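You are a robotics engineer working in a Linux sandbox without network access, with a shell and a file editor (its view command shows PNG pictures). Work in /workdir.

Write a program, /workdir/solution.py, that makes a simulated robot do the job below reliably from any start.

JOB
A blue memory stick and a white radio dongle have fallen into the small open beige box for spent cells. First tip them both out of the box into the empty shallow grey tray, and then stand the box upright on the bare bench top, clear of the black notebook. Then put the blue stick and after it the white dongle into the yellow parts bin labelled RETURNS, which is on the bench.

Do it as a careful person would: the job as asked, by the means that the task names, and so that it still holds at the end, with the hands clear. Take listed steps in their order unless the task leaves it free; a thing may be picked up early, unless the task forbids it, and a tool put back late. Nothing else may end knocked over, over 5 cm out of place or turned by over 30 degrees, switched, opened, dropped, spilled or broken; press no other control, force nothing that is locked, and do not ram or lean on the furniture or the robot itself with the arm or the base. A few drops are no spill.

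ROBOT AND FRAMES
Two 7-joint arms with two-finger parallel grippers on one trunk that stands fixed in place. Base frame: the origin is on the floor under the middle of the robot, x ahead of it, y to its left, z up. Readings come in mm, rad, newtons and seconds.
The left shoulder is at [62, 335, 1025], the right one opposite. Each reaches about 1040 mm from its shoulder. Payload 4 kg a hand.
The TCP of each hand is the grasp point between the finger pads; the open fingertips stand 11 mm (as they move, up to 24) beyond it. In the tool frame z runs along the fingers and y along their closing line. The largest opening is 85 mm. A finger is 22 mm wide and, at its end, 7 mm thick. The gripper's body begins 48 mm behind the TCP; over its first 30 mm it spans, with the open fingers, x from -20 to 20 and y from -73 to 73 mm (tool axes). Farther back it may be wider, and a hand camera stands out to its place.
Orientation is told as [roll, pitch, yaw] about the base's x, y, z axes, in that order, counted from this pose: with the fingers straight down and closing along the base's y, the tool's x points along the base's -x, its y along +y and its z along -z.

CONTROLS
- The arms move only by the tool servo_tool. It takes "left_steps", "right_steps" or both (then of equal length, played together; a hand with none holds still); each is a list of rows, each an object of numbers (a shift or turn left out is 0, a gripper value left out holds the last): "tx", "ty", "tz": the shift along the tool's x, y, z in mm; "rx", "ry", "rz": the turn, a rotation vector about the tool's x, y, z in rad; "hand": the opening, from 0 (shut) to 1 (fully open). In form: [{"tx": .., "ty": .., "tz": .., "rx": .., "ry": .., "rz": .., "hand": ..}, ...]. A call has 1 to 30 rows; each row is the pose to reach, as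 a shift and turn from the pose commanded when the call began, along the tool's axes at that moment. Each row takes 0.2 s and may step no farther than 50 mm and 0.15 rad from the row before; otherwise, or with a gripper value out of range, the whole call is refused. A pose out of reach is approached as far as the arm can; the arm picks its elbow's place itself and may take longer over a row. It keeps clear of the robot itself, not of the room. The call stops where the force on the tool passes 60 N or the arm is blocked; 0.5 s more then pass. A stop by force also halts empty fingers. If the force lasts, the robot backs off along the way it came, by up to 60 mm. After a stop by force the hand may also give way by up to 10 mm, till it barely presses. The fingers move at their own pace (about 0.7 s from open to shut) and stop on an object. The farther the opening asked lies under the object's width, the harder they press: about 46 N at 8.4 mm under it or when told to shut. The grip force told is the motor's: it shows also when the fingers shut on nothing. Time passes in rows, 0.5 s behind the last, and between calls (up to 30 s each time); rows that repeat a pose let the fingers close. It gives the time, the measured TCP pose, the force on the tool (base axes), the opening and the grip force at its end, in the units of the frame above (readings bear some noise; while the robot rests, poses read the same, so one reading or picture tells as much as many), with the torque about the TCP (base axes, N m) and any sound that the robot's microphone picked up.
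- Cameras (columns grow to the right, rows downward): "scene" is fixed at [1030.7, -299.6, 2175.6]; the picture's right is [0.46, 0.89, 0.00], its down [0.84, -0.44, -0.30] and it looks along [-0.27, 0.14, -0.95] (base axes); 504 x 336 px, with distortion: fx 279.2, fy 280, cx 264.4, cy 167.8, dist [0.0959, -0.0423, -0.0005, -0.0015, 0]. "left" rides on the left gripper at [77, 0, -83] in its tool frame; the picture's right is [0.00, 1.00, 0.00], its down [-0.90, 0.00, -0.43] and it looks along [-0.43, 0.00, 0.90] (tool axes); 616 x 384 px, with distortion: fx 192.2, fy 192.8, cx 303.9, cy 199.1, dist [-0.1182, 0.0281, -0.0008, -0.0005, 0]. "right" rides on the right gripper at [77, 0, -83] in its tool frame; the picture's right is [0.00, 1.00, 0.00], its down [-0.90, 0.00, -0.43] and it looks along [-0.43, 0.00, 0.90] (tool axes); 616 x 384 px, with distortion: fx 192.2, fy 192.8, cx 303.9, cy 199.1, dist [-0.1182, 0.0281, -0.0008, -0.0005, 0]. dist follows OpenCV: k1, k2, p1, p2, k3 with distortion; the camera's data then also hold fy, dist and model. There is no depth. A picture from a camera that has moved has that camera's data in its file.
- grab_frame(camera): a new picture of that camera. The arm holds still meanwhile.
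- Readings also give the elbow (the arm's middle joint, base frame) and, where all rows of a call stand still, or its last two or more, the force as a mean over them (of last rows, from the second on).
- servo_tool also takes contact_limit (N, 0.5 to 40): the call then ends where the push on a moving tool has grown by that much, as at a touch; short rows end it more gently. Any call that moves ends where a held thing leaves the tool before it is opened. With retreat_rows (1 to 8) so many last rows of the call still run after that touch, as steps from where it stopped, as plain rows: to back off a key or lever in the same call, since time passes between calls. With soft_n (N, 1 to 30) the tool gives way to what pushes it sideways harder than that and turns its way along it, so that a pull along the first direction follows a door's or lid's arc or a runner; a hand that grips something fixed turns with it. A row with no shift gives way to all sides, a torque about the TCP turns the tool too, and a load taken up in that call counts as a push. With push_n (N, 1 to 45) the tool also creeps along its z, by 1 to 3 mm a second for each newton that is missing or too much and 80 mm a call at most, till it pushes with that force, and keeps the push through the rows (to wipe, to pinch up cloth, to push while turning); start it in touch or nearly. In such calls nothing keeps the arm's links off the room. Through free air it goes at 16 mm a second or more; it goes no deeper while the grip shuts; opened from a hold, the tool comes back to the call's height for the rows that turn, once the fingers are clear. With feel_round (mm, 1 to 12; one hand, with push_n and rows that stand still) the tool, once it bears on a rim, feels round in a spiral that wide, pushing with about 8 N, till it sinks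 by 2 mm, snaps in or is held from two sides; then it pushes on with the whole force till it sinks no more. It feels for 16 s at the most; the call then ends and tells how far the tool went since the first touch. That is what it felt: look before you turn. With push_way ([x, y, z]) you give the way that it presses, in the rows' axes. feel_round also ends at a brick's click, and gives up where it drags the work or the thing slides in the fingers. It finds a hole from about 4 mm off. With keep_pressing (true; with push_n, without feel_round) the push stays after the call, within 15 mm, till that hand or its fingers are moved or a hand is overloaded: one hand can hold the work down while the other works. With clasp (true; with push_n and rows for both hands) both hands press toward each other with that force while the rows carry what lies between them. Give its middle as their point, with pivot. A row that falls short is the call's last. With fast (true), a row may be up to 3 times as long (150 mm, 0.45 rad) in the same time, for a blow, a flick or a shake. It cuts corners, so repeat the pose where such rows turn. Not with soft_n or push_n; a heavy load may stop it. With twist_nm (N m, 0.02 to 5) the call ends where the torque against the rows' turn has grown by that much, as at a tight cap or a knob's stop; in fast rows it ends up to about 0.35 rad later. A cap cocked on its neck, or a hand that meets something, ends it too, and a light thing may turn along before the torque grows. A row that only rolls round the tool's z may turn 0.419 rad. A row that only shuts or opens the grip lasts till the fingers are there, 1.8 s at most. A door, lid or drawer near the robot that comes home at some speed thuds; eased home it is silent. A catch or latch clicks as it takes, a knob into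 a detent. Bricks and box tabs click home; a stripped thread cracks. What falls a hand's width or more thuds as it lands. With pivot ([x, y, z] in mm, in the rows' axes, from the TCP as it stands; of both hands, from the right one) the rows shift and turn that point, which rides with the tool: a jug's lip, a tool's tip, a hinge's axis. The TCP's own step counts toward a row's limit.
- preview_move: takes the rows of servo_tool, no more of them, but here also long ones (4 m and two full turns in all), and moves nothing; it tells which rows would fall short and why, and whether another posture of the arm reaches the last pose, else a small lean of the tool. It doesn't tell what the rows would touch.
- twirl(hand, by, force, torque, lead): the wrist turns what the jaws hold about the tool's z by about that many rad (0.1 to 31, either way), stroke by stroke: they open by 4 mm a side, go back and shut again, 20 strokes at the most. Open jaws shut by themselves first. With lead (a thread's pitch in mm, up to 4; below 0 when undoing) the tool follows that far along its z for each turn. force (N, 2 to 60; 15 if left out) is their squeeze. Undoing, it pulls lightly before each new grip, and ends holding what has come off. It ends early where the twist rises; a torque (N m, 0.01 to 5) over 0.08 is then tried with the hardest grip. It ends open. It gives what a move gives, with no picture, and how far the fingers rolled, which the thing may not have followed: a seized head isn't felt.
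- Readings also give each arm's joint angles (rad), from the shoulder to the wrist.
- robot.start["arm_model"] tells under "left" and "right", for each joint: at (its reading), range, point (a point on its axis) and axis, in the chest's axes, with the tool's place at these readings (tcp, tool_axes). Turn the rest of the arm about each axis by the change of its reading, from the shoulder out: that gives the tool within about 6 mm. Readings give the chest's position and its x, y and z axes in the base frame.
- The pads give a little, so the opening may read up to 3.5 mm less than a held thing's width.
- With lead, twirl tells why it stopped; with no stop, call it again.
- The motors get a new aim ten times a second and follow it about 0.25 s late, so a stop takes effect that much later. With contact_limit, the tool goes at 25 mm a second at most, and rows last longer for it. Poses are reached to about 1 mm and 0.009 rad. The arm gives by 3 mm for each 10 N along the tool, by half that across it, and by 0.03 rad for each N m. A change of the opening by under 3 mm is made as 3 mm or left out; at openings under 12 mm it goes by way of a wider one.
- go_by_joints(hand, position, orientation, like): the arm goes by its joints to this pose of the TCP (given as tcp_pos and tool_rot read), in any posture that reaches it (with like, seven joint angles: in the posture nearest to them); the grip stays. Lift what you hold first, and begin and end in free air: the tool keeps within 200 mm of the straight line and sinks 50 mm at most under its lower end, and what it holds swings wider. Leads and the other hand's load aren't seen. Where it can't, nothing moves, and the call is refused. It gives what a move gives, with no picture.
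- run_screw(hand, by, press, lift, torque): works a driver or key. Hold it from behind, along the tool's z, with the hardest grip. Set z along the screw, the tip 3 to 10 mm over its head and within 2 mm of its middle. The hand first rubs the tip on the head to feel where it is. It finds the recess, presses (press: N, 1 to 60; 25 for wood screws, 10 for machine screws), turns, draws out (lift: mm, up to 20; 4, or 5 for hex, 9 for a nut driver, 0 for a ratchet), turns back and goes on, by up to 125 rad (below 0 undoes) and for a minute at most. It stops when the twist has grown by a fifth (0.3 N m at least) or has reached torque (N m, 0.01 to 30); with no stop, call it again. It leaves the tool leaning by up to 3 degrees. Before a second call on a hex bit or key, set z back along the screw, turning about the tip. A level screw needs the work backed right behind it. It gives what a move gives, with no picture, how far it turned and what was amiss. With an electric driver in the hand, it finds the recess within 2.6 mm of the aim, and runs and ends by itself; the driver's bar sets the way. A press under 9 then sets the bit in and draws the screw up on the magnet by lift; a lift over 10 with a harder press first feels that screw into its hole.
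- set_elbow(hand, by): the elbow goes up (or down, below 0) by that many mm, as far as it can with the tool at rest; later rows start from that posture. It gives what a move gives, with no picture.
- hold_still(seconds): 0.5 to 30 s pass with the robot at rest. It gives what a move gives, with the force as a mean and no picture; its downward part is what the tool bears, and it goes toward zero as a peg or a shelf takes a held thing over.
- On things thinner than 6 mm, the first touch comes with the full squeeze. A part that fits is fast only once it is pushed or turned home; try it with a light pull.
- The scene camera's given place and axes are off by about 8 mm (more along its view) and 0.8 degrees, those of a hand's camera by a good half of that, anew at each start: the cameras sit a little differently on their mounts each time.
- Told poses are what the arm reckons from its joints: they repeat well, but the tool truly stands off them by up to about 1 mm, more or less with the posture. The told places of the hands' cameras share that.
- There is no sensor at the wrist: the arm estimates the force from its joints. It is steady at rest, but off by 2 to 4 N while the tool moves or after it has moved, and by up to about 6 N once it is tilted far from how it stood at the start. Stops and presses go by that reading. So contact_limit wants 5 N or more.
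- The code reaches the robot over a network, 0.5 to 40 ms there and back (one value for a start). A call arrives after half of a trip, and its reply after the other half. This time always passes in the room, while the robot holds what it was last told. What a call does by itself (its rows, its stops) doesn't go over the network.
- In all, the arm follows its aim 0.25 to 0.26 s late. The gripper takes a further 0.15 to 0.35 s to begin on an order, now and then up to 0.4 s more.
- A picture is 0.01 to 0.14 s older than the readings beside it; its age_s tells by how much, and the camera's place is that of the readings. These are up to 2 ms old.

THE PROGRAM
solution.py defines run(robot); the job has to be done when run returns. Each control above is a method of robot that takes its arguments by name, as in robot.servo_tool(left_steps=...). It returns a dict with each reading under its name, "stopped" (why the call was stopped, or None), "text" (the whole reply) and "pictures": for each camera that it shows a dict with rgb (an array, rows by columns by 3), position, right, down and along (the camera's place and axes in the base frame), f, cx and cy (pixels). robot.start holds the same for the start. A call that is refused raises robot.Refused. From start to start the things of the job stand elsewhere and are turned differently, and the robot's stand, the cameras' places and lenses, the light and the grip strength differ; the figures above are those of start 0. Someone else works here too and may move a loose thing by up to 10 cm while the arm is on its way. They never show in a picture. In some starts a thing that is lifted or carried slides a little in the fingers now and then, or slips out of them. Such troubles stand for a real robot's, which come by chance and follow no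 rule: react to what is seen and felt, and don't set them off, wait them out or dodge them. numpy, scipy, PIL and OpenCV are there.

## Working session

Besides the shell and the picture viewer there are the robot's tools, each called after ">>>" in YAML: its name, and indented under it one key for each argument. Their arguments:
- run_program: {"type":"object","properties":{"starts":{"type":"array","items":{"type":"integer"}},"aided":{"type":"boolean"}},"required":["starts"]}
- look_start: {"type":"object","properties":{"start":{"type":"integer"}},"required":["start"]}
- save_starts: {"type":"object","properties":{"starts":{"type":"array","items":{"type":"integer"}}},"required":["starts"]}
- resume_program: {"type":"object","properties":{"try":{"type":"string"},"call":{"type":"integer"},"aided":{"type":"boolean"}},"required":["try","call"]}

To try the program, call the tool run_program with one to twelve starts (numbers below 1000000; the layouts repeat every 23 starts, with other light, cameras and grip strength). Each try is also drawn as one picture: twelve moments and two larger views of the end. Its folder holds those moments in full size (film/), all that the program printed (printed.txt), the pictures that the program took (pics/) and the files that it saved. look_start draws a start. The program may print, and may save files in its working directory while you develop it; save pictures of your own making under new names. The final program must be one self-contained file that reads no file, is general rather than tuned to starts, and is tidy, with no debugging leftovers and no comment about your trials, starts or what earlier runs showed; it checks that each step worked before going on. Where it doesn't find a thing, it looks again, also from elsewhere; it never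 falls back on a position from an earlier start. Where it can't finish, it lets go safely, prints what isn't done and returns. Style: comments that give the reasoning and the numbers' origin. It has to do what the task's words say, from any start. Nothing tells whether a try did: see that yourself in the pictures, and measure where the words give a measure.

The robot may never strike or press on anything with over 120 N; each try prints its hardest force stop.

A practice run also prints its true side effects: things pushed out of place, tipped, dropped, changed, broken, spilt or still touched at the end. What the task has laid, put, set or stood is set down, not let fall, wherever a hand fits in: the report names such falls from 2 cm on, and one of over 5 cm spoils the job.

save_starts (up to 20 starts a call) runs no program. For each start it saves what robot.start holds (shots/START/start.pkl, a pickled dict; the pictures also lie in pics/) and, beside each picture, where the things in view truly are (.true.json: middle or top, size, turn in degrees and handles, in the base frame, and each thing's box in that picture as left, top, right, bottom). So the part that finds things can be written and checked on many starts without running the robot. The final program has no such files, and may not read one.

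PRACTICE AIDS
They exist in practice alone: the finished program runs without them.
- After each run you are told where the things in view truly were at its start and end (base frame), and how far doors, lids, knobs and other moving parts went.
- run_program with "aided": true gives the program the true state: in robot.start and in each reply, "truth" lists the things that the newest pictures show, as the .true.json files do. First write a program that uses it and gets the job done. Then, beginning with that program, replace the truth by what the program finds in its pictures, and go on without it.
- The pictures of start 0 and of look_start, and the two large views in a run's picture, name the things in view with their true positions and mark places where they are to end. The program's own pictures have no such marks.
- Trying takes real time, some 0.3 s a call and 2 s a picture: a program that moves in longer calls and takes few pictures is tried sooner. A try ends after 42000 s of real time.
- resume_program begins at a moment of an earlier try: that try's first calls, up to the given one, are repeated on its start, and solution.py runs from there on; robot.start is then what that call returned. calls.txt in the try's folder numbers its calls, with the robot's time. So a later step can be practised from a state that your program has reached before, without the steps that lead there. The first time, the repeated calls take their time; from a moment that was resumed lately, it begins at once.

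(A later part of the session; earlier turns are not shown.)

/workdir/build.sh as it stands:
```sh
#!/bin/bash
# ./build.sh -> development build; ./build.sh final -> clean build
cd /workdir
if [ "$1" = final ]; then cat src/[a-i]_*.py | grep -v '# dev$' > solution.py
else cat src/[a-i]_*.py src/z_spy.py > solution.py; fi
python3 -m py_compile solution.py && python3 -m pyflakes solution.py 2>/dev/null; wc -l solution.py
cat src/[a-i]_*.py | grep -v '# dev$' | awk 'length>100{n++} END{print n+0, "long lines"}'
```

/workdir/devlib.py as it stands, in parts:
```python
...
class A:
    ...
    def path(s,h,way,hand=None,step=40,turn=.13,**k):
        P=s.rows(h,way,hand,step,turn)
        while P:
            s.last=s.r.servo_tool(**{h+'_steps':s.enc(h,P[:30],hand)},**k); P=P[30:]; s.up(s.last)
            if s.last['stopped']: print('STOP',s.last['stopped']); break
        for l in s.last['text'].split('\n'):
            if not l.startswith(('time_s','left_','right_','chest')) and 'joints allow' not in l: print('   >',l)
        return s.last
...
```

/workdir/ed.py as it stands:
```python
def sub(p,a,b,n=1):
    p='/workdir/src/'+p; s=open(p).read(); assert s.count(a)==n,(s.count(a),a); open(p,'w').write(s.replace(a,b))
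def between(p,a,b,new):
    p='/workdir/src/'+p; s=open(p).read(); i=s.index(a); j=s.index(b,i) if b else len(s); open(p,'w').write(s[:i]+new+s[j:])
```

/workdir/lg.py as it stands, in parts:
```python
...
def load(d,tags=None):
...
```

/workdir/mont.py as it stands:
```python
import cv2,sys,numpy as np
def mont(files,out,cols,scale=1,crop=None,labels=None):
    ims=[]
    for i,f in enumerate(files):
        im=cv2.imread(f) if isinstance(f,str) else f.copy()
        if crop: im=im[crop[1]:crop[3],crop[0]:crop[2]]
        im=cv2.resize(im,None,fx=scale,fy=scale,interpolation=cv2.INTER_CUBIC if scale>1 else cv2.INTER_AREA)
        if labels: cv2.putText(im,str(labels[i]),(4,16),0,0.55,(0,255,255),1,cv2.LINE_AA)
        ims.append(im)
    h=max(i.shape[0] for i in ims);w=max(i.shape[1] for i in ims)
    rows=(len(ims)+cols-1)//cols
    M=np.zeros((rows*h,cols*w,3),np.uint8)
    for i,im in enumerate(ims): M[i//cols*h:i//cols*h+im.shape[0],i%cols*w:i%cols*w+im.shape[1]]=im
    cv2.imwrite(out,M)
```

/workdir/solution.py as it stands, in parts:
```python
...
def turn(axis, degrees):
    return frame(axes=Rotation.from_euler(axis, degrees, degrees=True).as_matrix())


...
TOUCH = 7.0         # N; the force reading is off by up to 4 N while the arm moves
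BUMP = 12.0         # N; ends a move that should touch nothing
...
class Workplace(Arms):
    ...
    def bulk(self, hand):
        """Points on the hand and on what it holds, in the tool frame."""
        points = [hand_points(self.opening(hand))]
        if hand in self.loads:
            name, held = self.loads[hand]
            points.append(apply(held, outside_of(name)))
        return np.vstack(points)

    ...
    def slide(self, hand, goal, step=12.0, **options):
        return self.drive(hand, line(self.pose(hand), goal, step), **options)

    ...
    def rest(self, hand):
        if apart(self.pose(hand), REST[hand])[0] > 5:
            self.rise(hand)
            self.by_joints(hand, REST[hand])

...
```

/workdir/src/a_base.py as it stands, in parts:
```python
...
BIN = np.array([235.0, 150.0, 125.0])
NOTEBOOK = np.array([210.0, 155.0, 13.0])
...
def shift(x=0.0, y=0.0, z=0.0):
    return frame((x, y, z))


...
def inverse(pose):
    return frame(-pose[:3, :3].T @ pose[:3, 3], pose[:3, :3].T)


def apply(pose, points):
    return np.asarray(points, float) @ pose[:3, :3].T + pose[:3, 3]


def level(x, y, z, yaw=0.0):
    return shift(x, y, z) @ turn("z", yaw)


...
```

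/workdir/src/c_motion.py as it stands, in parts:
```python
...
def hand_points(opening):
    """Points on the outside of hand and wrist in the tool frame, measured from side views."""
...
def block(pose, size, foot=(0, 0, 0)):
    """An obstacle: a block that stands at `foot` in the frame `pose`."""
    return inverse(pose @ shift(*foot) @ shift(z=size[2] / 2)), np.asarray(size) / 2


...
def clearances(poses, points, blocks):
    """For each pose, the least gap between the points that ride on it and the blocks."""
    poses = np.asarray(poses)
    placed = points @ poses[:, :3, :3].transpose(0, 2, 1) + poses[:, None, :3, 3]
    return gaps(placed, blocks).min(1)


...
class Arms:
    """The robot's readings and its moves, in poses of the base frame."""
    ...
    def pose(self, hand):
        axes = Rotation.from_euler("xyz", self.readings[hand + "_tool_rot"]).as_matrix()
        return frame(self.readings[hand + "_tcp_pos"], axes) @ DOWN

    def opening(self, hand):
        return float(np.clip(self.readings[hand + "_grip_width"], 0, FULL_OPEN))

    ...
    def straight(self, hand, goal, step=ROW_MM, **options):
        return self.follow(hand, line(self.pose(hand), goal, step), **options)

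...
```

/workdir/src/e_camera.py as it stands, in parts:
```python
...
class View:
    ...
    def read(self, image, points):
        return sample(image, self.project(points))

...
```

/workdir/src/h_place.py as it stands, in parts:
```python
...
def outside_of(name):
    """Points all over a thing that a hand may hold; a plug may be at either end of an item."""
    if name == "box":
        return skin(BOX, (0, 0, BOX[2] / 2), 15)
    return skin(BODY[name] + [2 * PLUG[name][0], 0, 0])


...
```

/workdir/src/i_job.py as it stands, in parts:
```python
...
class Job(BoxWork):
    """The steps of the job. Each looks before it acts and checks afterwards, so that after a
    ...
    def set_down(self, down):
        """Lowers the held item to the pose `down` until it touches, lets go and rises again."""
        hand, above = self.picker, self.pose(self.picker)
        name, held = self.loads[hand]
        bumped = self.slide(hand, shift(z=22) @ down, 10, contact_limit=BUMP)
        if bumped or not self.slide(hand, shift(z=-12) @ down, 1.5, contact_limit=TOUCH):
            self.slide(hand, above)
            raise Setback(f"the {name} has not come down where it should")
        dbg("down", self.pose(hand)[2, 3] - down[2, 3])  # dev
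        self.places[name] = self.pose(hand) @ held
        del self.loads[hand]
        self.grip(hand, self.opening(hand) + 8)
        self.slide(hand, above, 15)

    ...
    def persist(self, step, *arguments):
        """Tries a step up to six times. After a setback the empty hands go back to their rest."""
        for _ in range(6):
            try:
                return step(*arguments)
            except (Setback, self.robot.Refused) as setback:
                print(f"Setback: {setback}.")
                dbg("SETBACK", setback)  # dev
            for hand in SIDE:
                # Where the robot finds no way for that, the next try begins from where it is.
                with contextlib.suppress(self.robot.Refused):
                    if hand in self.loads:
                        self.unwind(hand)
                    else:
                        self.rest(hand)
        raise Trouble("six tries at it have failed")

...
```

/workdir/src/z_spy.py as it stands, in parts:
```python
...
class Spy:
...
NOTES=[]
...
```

```bash
cd /workdir && cat > /tmp/ck.py <<'E'
import numpy as np,sys
sys.path.insert(0,'/workdir')
from dev import level,apply,inverse,block,clearances,outside_of,NOTEBOOK,BIN
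def ck(s,box,note,binp,stick,dongle):
    B=level(*binp[:2],910,binp[2]+90); o=[]
    for p in (stick,dongle):
        q=apply(inverse(B),p); o.append(f"({q[0]:.0f},{q[1]:.0f},z{q[2]:.0f}) {'in' if abs(q[0])<110 and abs(q[1])<68 and q[2]<20 else 'OUT'}")
    gap=clearances([level(box[0],box[1],box[2]-30,box[3])],outside_of('box'),[block(level(*note,910,0),NOTEBOOK)])[0]
    print(s,'box foot',box[2]-30,'gap to notebook %.0f'%gap,'stick',o[0],'dongle',o[1])
E
python3 - <<'E'
exec(open('/tmp/ck.py').read())
ck(97,(498,397,940,-89),(540,210),(460,-375,26),(438,-368,918),(499,-406,918))
ck(98,(484,395,940,90),(490,210),(441,-273,64),(509,-282,918),(418,-283,918))
ck(99,(485,445,940,60),(490,260),(446,-203,-94),(380,-216,923),(460,-182,918))
ck(100,(449,398,940,-90),(490,210),(441,-365,143),(472,-356,918),(456,-403,918))
ck(101,(484,347,940,-90),(490,160),(446,-484,23),(489,-535,918),(421,-516,918))
ck(102,(497,447,940,-75),(540,260),(480,-159,-106),(452,-171,918),(506,-142,918))
ck(103,(465,396,940,-90),(490,210),(499,-203,-179),(461,-179,918),(519,-218,918))
ck(104,(620,395,940,-75),(590,210),(546,-385,-137),(543,-360,918),(507,-392,918))
ck(105,(467,345,940,-90),(490,160),(471,-451,45),(478,-395,918),(504,-509,918))
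ck(106,(548,445,940,-75),(590,260),(515,-348,-147),(521,-316,918),(489,-368,918))
ck(107,(512,396,940,-75),(540,210),(512,-297,81),(556,-283,918),(543,-335,918))
ck(108,(486,322,940,-91),(490,160),(448,-234,38),(481,-242,918),(435,-188,918))
E
ls runs/025_start105; ls runs/025_start105/pics/*.png | sed 's/.*\///' | tr '\n' ' '; sed -n '120,245p' runs/025_start105/calls.txt | awk '{printf "%s:%s:%s ",$1,$2,substr($4,1,5)}'
```

```text
97 box foot 910 gap to notebook 64 stick (16,17,z8) in dongle (-45,-21,z8) in
98 box foot 910 gap to notebook 62 stick (-65,-22,z8) in dongle (16,19,z8) in
99 box foot 910 gap to notebook 51 stick (-65,-18,z13) in dongle (13,22,z8) in
100 box foot 910 gap to notebook 66 stick (-26,19,z8) in dongle (21,35,z8) in
101 box foot 910 gap to notebook 64 stick (-64,-20,z8) in dongle (-20,36,z8) in
102 box foot 910 gap to notebook 57 stick (-24,-19,z8) in dongle (20,24,z8) in
103 box foot 910 gap to notebook 64 stick (-25,-38,z8) in dongle (15,20,z8) in
104 box foot 910 gap to notebook 55 stick (-20,15,z8) in dongle (-21,-33,z8) in
105 box foot 910 gap to notebook 62 stick (35,-45,z8) in dongle (-64,18,z8) in
106 box foot 910 gap to notebook 55 stick (-24,22,z8) in dongle (3,-33,z8) in
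107 box foot 910 gap to notebook 56 stick (-41,-21,z8) in dongle (-37,33,z8) in
108 box foot 910 gap to notebook 39 stick (-27,-21,z8) in dongle (44,-18,z8) in
calls.txt
film
film.png
pics
printed.txt
solution.py
000_left.png 000_right.png 000_scene.png 006_left.png 010_left.png 013_left.png 017_left.png 022_right.png 026_right.png 029_right.png 033_right.png 039_left.png 041_left.png 051_left.png 057_left.png 066_left.png 068_left.png 069_left.png 074_left.png 078_left.png 080_left.png 084_left.png 086_left.png 088_left.png 096_left.png 098_left.png 100_left.png 102_left.png 103_left.png 114_left.png 124_left.png 126_left.png 131_right.png 134_right.png 138_right.png 140_right.png 142_right.png 145_right.png 159_right.png 161_right.png 165_right.png 167_right.png 170_right.png 172_right.png 188_right.png 190_right.png 194_right.png 196_right.png 198_right.png 201_right.png 204_right.png 206_right.png 211_right.png 213_right.png 215_right.png 217_right.png 231_right.png 238_right.png 240_right.png 244_right.png 251_right.png 253_right.png 261_right.png 263_right.png 268_right.png 270_right.png 272_right.png 274_right.png 277_right.png 279_right.png 282_right.png 284_right.png 289_right.png 291_right.png 293_right.png 295_right.png 306_right.png 315_right.png 318_right.png 120:213.1:grab_ 121:214.5:servo 122:214.5:grab_ 123:223.3:servo 124:223.3:previ 125:226.7:servo 126:227.8:servo 127:230.2:servo 128:231.7:servo 129:233.2:servo 130:235.0:servo 131:243.7:go_by 132:243.8:previ 133:245.3:servo 134:245.4:grab_ 135:246.8:servo 136:246.8:grab_ 137:249.7:servo 138:249.8:previ 139:254.2:servo 140:254.2:grab_ 141:255.6:servo 142:255.6:grab_ 143:257.0:servo 144:257.0:grab_ 145:258.4:servo 146:258.4:grab_ 147:265.9:servo 148:266.0:previ 149:267.3:servo 150:268.4:servo 151:271.0:servo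 152:272.3:servo 153:273.9:servo 154:274.8:previ 155:279.3:servo 156:280.4:servo 157:289.4:go_by 158:289.4:previ 159:291.0:servo 160:291.0:grab_ 161:292.2:servo 162:292.2:grab_ 163:296.1:servo 164:296.3:previ 165:300.6:servo 166:300.7:grab_ 167:302.0:servo 168:302.1:grab_ 169:303.4:servo 170:303.5:grab_ 171:304.8:servo 172:304.9:grab_ 173:310.2:previ 174:313.9:servo 175:314.0:grab_ 176:315.1:servo 177:315.2:grab_ 178:318.5:previ 179:325.1:servo 180:326.4:servo 181:326.4:grab_ 182:327.8:servo 183:327.8:grab_ 184:329.2:servo 185:329.2:grab_ 186:330.6:servo 187:330.6:grab_ 188:338.9:servo 189:339.0:previ 190:341.5:servo 191:343.9:servo 192:345.0:servo 193:347.6:servo 194:349.4:servo 195:350.9:servo 196:351.9:previ 197:355.1:servo 198:357.6:servo 199:359.5:servo 200:359.6:grab_ 201:365.1:servo 202:370.4:servo 203:373.8:servo 204:373.9:previ 205:375.2:servo 206:375.2:grab_ 207:376.4:servo 208:376.4:grab_ 209:378.6:previ 210:384.8:servo 211:384.8:grab_ 212:386.6:set_e 213:392.1:servo 214:397.5:servo 215:400.9:servo 216:400.9:previ 217:402.3:servo 218:402.3:grab_ 219:403.5:servo 220:403.5:grab_ 221:405.3:previ 222:408.6:servo 223:409.8:servo 224:417.3:go_by 225:417.3:previ 226:418.9:servo 227:418.9:grab_ 228:420.3:servo 229:420.3:grab_ 230:423.5:servo 231:423.6:previ 232:427.9:servo 233:428.0:grab_ 234:429.3:servo 235:429.4:grab_ 236:430.9:servo 237:430.9:grab_ 238:432.3:servo 239:432.3:grab_ 240:437.8:previ 241:441.5:servo 242:441.5:grab_ 243:442.7:servo 244:442.7:grab_ 245:445.9:previ 
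```

View /workdir/runs/025_start105/film.png

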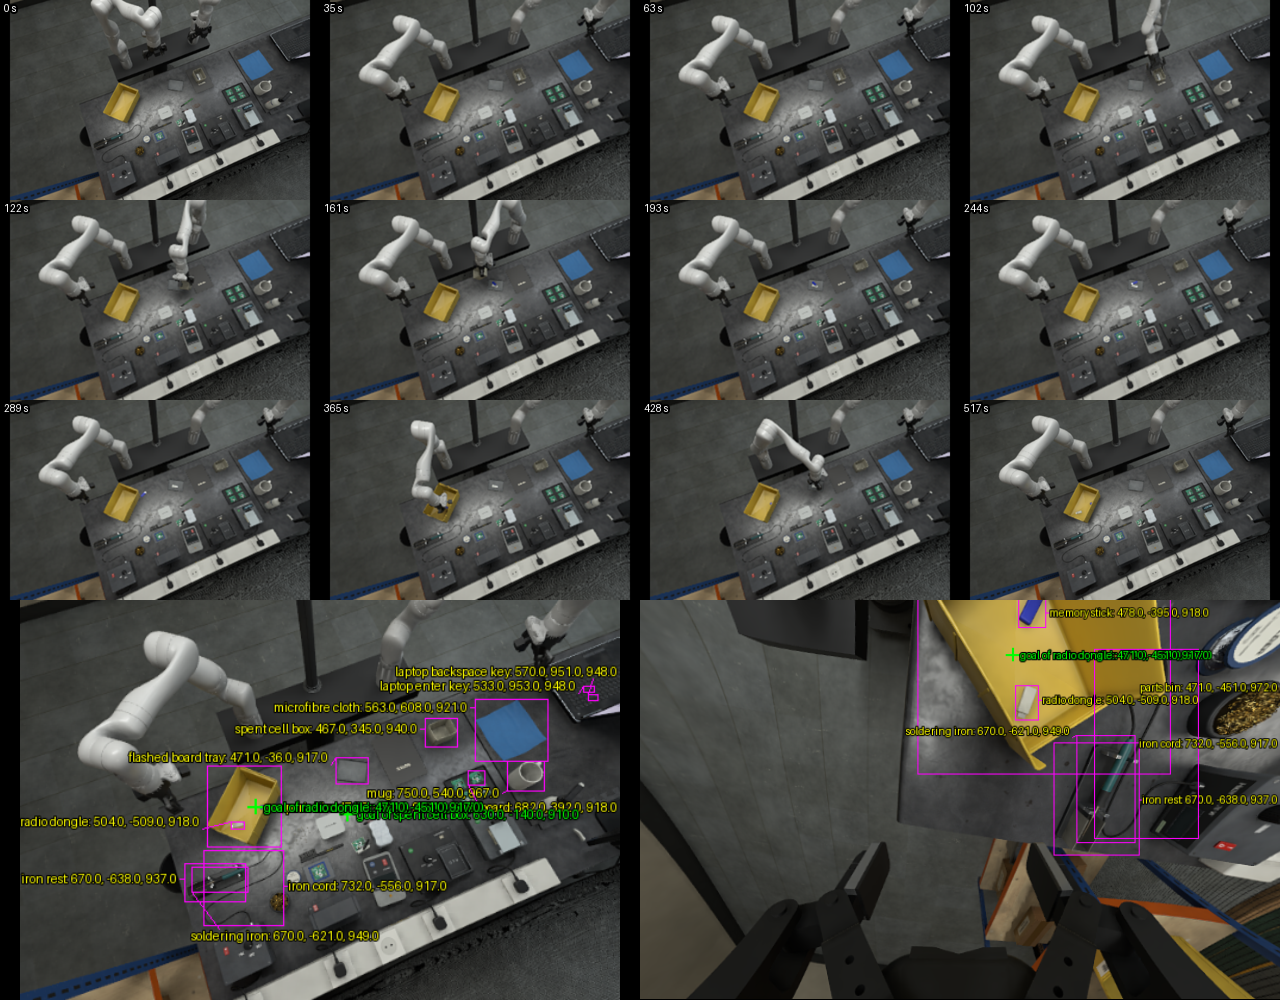

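```bash
cd /workdir && python3 - <<'E'
import mont,json
d='runs/025_start105/pics/'
N=['211','213','217','231','238','244','251','263']
mont.mont([d+n+'_right.png' for n in N],'m1.png',3,0.85,labels=N)
for n in ('231','244'):
    j=json.load(open(d+n+'_right.json')); print(n,{k:j[k] for k in j if k in('position','along','right')})
E
```

```text
231 {'position': [516.9, -396.2, 1187.9], 'right': [0.9382, -0.3461, -0.0057], 'along': [-0.109, -0.2798, -0.9538]}
244 {'position': [439.7, -522.1, 1189.6], 'right': [-0.9408, 0.3391, 0.0045], 'along': [0.0979, 0.2845, -0.9536]}
```

View /workdir/m1.png

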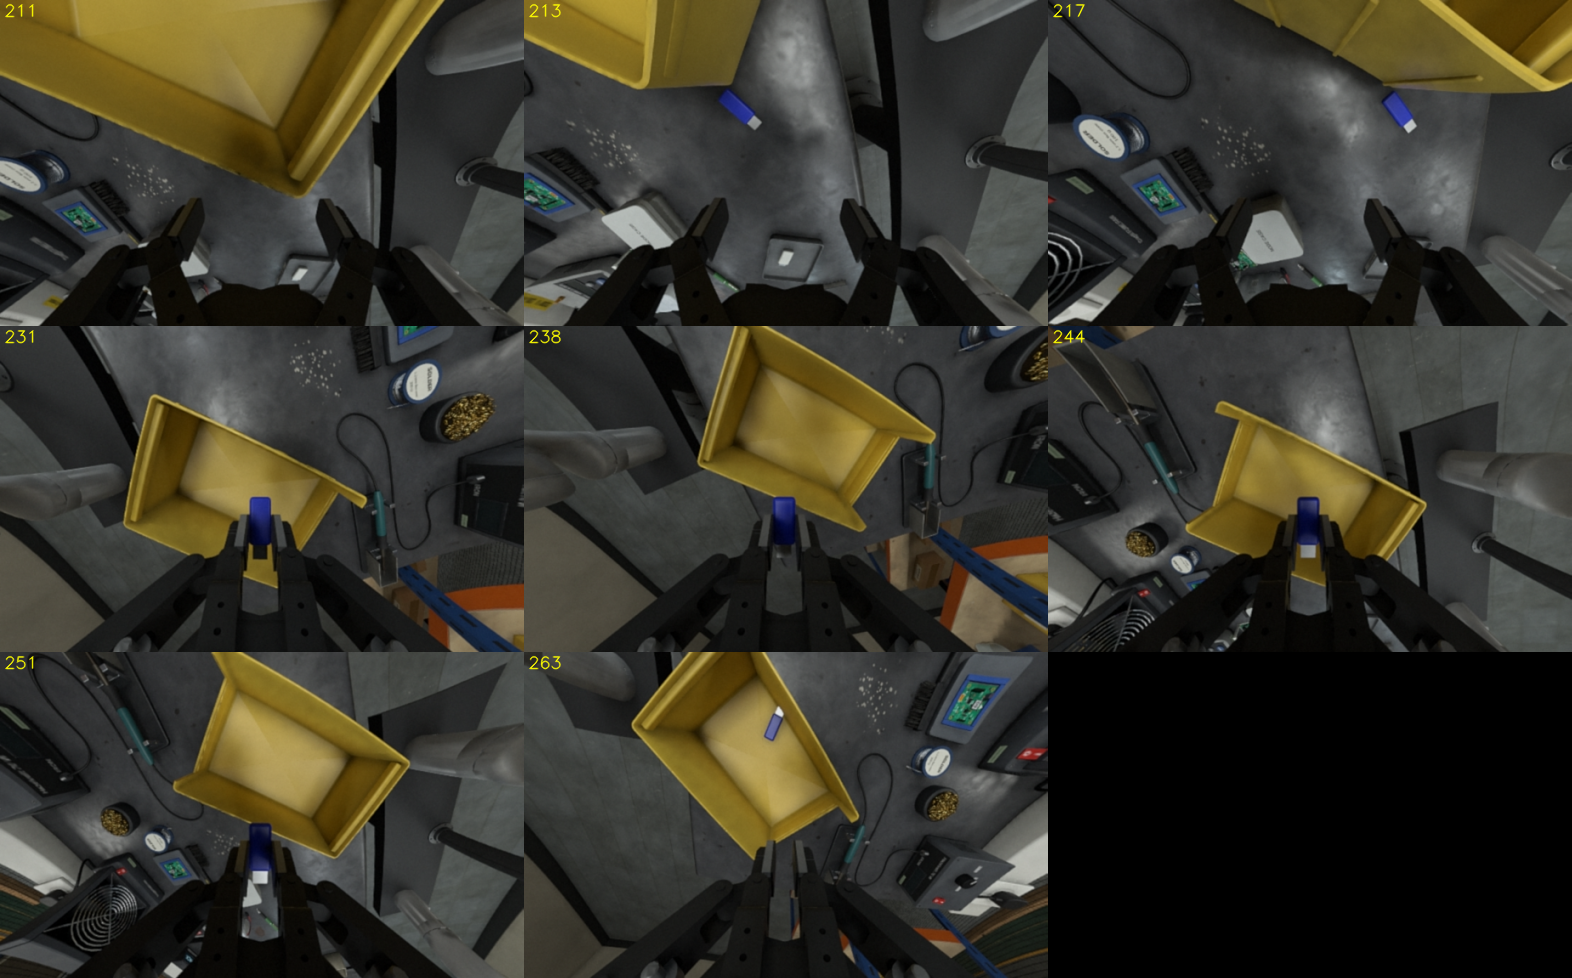

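```bash
cd /workdir && cp solution.py final_025.py && cat src/a_base.py src/c_motion.py | grep -v "# dev" > solution.py && cat >> solution.py <<'E'

def run(robot):
    a=Arms(robot); h='right'; p=a.pose(h); down=shift(z=-140)@p
    def show(tag):
        r=robot.grab_frame(camera=h); t=[x for x in r['truth'] if x['name']=='memory stick']
        tips=apply(a.pose(h),hand_points(a.opening(h)))[:,2].min()
        print(tag,'tips %.1f'%tips,a.readings[h+'_force'],t and (t[0]['foot_top_z'],t[0].get('tilt')),a.readings['stopped'] and 'STOP')
    show('above')
    a.straight(h,shift(z=22)@down,10,contact_limit=12); show(22)
    for z in (5,0,-4,-8,-12,-15,-18):
        s=a.straight(h,shift(z=z)@down,1.5,contact_limit=7); show(z)
        if s: break
E
```

```text
(no output)
```

>>> resume_program:
  try: "025_start105"
  call: 200
  aided: true

```text
start 105: the program ran to its end; ended at 378 s after 17 calls; force stops 0; side effects: stick is still touched; picture: runs/026_start105/film.png
truly, at the start (base frame, mm): spent cell box middle [480.0, 150.0, 953.0], turned 0.0 degrees; flashed board tray middle [469.0, -36.0, 917.0], turned 60.0 degrees; bench top top [630.0, -140.0, 910.0], turned -90.0 degrees; parts bin middle [470.0, -453.0, 972.0], turned 45.0 degrees; radio dongle middle [476.0, 150.0, 939.0], turned -90.0 degrees; notebook middle [490.0, 160.0, 916.0], turned -90.0 degrees; case lid middle [645.0, -200.0, 945.0], turned -90.0 degrees; field case middle [645.0, -200.0, 927.0], turned -90.0 degrees; pen middle [630.0, -20.0, 915.0], turned -78.0 degrees
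truly, at the end (base frame, mm): spent cell box middle [467.0, 345.0, 940.0], turned -90.0 degrees; flashed board tray middle [471.0, -36.0, 917.0], turned 60.0 degrees; bench top top [630.0, -140.0, 910.0], turned -90.0 degrees; memory stick middle [497.0, -451.0, 918.0], turned 160.0 degrees; parts bin middle [471.0, -450.0, 973.0], turned 45.0 degrees; radio dongle middle [475.0, -52.0, 918.0], turned 144.0 degrees; soldering iron middle [670.0, -621.0, 949.0], turned -90.0 degrees; iron rest middle [670.0, -638.0, 937.0], turned -90.0 degrees; iron cord middle [732.0, -556.0, 917.0]; solder reel middle [751.0, -390.0, 926.0], turned -90.0 degrees; microfibre cloth middle [563.0, 608.0, 921.0], its own corners [[453.0, 701.0, 922.0], [468.0, 504.0, 921.0], [666.0, 518.0, 921.0], [651.0, 715.0, 921.0]], 100% lying open; bench brush middle [711.0, -264.0, 916.0], turned -90.0 degrees; case lid middle [645.0, -200.0, 945.0], turned -90.0 degrees; field case middle [645.0, -200.0, 927.0], turned -90.0 degrees; brass wool pot middle [820.0, -460.0, 931.0], turned -90.0 degrees; board holder middle [780.0, -300.0, 917.0], turned -90.0 degrees
truly, parts that move: laptop enter key slides from 0 (shut) to 2 (open) mm: -0 at the start, -0 to -0 on the way, -0 at the end; laptop backspace key slides from 0 (shut) to 2 (open) mm: -0 at the start, -0 to -0 on the way, -0 at the end; laptop delete key slides from 0 (shut) to 2 (open) mm: -0 at the start, -0 to -0 on the way, -0 at the end; analyser switch turns from -12 (shut) to 12 (open) degrees: -12 at the start, -12 to -12 on the way, -12 at the end; top bench drawer slides from 0 (shut) to 380 (open) mm: 0 at the start, 0 to 0 on the way, 0 at the end
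above tips 1070.1 [-0.1, 1.4, -0.2] ([1054.0, 1080.0], 117) None
22 tips 952.4 [-0.7, -0.2, 1.0] ([936.0, 962.0], 117) None
5 tips 934.8 [0.0, 0.7, 1.7] ([919.0, 945.0], 117) None
0 tips 930.6 [-0.3, 0.1, 0.6] ([915.0, 940.0], 117) None
-4 tips 927.5 [-2.0, -1.2, 4.4] ([914.0, 936.0], 112) None
-8 tips 923.3 [0.5, -1.3, 5.1] ([914.0, 931.0], 104) None
-12 tips 919.2 [-0.6, -2.7, 6.7] ([914.0, 926.0], 96) None
-15 tips 917.1 [-1.2, -3.9, 11.2] ([914.0, 923.0], 92) None
-18 tips 916.0 [-2.7, -1.5, 17.3] ([914.0, 922.0], 90) None
```

```bash
cd /workdir && python3 - <<'E'
from ed import *
sub('i_job.py','''        name, held = self.loads[hand]
        bumped = self.slide(hand, shift(z=22) @ down, 10, contact_limit=BUMP)
        if bumped or not self.slide(hand, shift(z=-12) @ down, 1.5, contact_limit=TOUCH):
''','''        name, held = self.loads[hand]
        # An item that hangs aslant swings flat between the pads with less force than a touch, so
        # the way down has to reach on to where the fingertips meet the floor.
        lowest, tips = (apply(down, points)[:, 2].min()
                        for points in (self.bulk(hand), hand_points(self.opening(hand))))
        deepest = shift(z=lowest - tips - 12) @ down
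        bumped = self.slide(hand, shift(z=22) @ down, 10, contact_limit=BUMP)
        if bumped or not self.slide(hand, deepest, 1.5, contact_limit=TOUCH):
''')
sub('i_job.py','up to six times','up to ten times')
sub('i_job.py','''        for _ in range(6):
            try:''','''        for _ in range(10):
            try:''')
sub('i_job.py','six tries at it','ten tries at it')
E
./build.sh && python3 - <<'E'
import sys; sys.path.insert(0,'/workdir')
src=open('/workdir/solution.py').read()
src+='''
def run(robot):
    global SPY
    SPY=Spy(robot); j=Job(SPY); h='right'; j.bench=910
    T={t['name']:t for t in robot.start['truth']}
    j.places={'bin':level(470,-453,910,135),'tray':level(471,-36,910,60),'notebook':level(490,160,910),'box':level(467,345,910,-90)}
    p=j.pose(h); t=T['memory stick']
    j.loads[h]='stick', inverse(p)@level(*t['centre'],t['yaw']+90)@turn('y',27)
    j.set_down(shift(z=-140)@p); j.rest(h); print(NOTES)
'''
open('/workdir/solution.py','w').write(src)
E
```

```text
1790 solution.py
0 long lines
```

>>> resume_program:
  try: "025_start105"
  call: 200
  aided: true

```text
start 105: the program crashed; ended at 361 s after 1 calls; force stops 0; side effects: none; picture: runs/027_start105/film.png
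truly, at the start (base frame, mm): spent cell box middle [480.0, 150.0, 953.0], turned 0.0 degrees; flashed board tray middle [469.0, -36.0, 917.0], turned 60.0 degrees; bench top top [630.0, -140.0, 910.0], turned -90.0 degrees; parts bin middle [470.0, -453.0, 972.0], turned 45.0 degrees; radio dongle middle [476.0, 150.0, 939.0], turned -90.0 degrees; notebook middle [490.0, 160.0, 916.0], turned -90.0 degrees; case lid middle [645.0, -200.0, 945.0], turned -90.0 degrees; field case middle [645.0, -200.0, 927.0], turned -90.0 degrees; pen middle [630.0, -20.0, 915.0], turned -78.0 degrees
truly, at the end (base frame, mm): spent cell box middle [467.0, 345.0, 940.0], turned -90.0 degrees; flashed board tray middle [471.0, -36.0, 917.0], turned 60.0 degrees; bench top top [630.0, -140.0, 910.0], turned -90.0 degrees; memory stick middle [482.0, -526.0, 939.0], turned 171.0 degrees; parts bin middle [470.0, -454.0, 973.0], turned 45.0 degrees; radio dongle middle [475.0, -52.0, 918.0], turned 144.0 degrees; soldering iron middle [670.0, -621.0, 949.0], turned -90.0 degrees; microfibre cloth middle [563.0, 608.0, 921.0], its own corners [[453.0, 701.0, 922.0], [468.0, 504.0, 921.0], [666.0, 518.0, 921.0], [651.0, 715.0, 921.0]], 100% lying open; iron rest middle [670.0, -638.0, 937.0], turned -90.0 degrees; iron cord middle [732.0, -556.0, 917.0]; solder reel middle [751.0, -390.0, 926.0], turned -90.0 degrees; bench brush middle [711.0, -264.0, 916.0], turned -90.0 degrees; case lid middle [645.0, -200.0, 945.0], turned -90.0 degrees; brass wool pot middle [820.0, -460.0, 931.0], turned -90.0 degrees; repair board middle [780.0, -300.0, 926.0], turned -90.0 degrees; board holder middle [780.0, -300.0, 917.0], turned -90.0 degrees
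Traceback (most recent call last):
  File "solution.py", line 1799, in run
    j.set_down(shift(z=-140)@p); j.rest(h); print(NOTES)
    ~~~~~~~~~~^^^^^^^^^^^^^^^^^
  File "solution.py", line 1575, in set_down
    bumped = self.slide(hand, shift(z=22) @ down, 10, contact_limit=BUMP)
  File "solution.py", line 1067, in slide
    return self.drive(hand, line(self.pose(hand), goal, step), **options)
           ~~~~~~~~~~^^^^^^^^^^^^^^^^^^^^^^^^^^^^^^^^^^^^^^^^^^^^^^^^^^^^
  File "solution.py", line 1059, in drive
    raise Setback(f"the {name} slipped out of the fingers")
<run_path>.Setback: the stick slipped out of the fingers
```

>>> resume_program:
  try: "025_start105"
  call: 200
  aided: true

```text
start 105: the program ran to its end; ended at 379 s after 6 calls; force stops 0; side effects: none; picture: runs/028_start105/film.png
truly, at the start (base frame, mm): spent cell box middle [480.0, 150.0, 953.0], turned 0.0 degrees; flashed board tray middle [469.0, -36.0, 917.0], turned 60.0 degrees; bench top top [630.0, -140.0, 910.0], turned -90.0 degrees; parts bin middle [470.0, -453.0, 972.0], turned 45.0 degrees; radio dongle middle [476.0, 150.0, 939.0], turned -90.0 degrees; notebook middle [490.0, 160.0, 916.0], turned -90.0 degrees; case lid middle [645.0, -200.0, 945.0], turned -90.0 degrees; field case middle [645.0, -200.0, 927.0], turned -90.0 degrees; pen middle [630.0, -20.0, 915.0], turned -78.0 degrees
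truly, at the end (base frame, mm): spent cell box middle [467.0, 345.0, 940.0], turned -90.0 degrees; flashed board tray middle [471.0, -36.0, 917.0], turned 60.0 degrees; bench top top [630.0, -140.0, 910.0], turned -90.0 degrees; memory stick middle [496.0, -452.0, 918.0], turned 160.0 degrees; parts bin middle [471.0, -451.0, 973.0], turned 45.0 degrees; radio dongle middle [475.0, -52.0, 918.0], turned 144.0 degrees; microfibre cloth middle [563.0, 608.0, 921.0], its own corners [[453.0, 701.0, 922.0], [468.0, 504.0, 921.0], [666.0, 518.0, 921.0], [651.0, 715.0, 921.0]], 100% lying open; soldering iron middle [670.0, -621.0, 949.0], turned -90.0 degrees; iron rest middle [670.0, -638.0, 937.0], turned -90.0 degrees; mug middle [750.0, 540.0, 967.0], turned 110.0 degrees; iron cord middle [732.0, -556.0, 917.0]; laptop enter key middle [533.0, 953.0, 948.0], slid to -0.0 (shut 0.0, open 2.0); laptop backspace key middle [570.0, 951.0, 948.0], slid to -0.0 (shut 0.0, open 2.0); laptop delete key middle [588.0, 943.0, 948.0], slid to -0.0 (shut 0.0, open 2.0); radio board middle [682.0, 392.0, 918.0], turned -88.0 degrees
truly, parts that move: laptop enter key slides from 0 (shut) to 2 (open) mm: -0 at the start, -0 to -0 on the way, -0 at the end; laptop backspace key slides from 0 (shut) to 2 (open) mm: -0 at the start, -0 to -0 on the way, -0 at the end; laptop delete key slides from 0 (shut) to 2 (open) mm: -0 at the start, -0 to -0 on the way, -0 at the end
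['[2] down -9.7']
```

```bash
cd /workdir && ./build.sh final && python3 -c "import solution; print('ok')" && grep -c -E "dbg|SPY|_tb|truth|# dev|pickle" solution.py; cp solution.py final_029.py; diff final_025.py solution.py
```

```text
1710 solution.py
0 long lines
ok
0
1537a1538,1542
>         # An item that hangs aslant swings flat between the pads with less force than a touch, so
>         # the way down has to reach on to where the fingertips meet the floor.
>         lowest, tips = (apply(down, points)[:, 2].min()
>                         for points in (self.bulk(hand), hand_points(self.opening(hand))))
>         deepest = shift(z=lowest - tips - 12) @ down
1539c1544
<         if bumped or not self.slide(hand, shift(z=-12) @ down, 1.5, contact_limit=TOUCH):
---
>         if bumped or not self.slide(hand, deepest, 1.5, contact_limit=TOUCH):
1657,1658c1662,1663
<         """Tries a step up to six times. After a setback the empty hands go back to their rest."""
<         for _ in range(6):
---
>         """Tries a step up to ten times. After a setback the empty hands go back to their rest."""
>         for _ in range(10):
1670c1675
<         raise Trouble("six tries at it have failed")
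---
>         raise Trouble("ten tries at it have failed")
```

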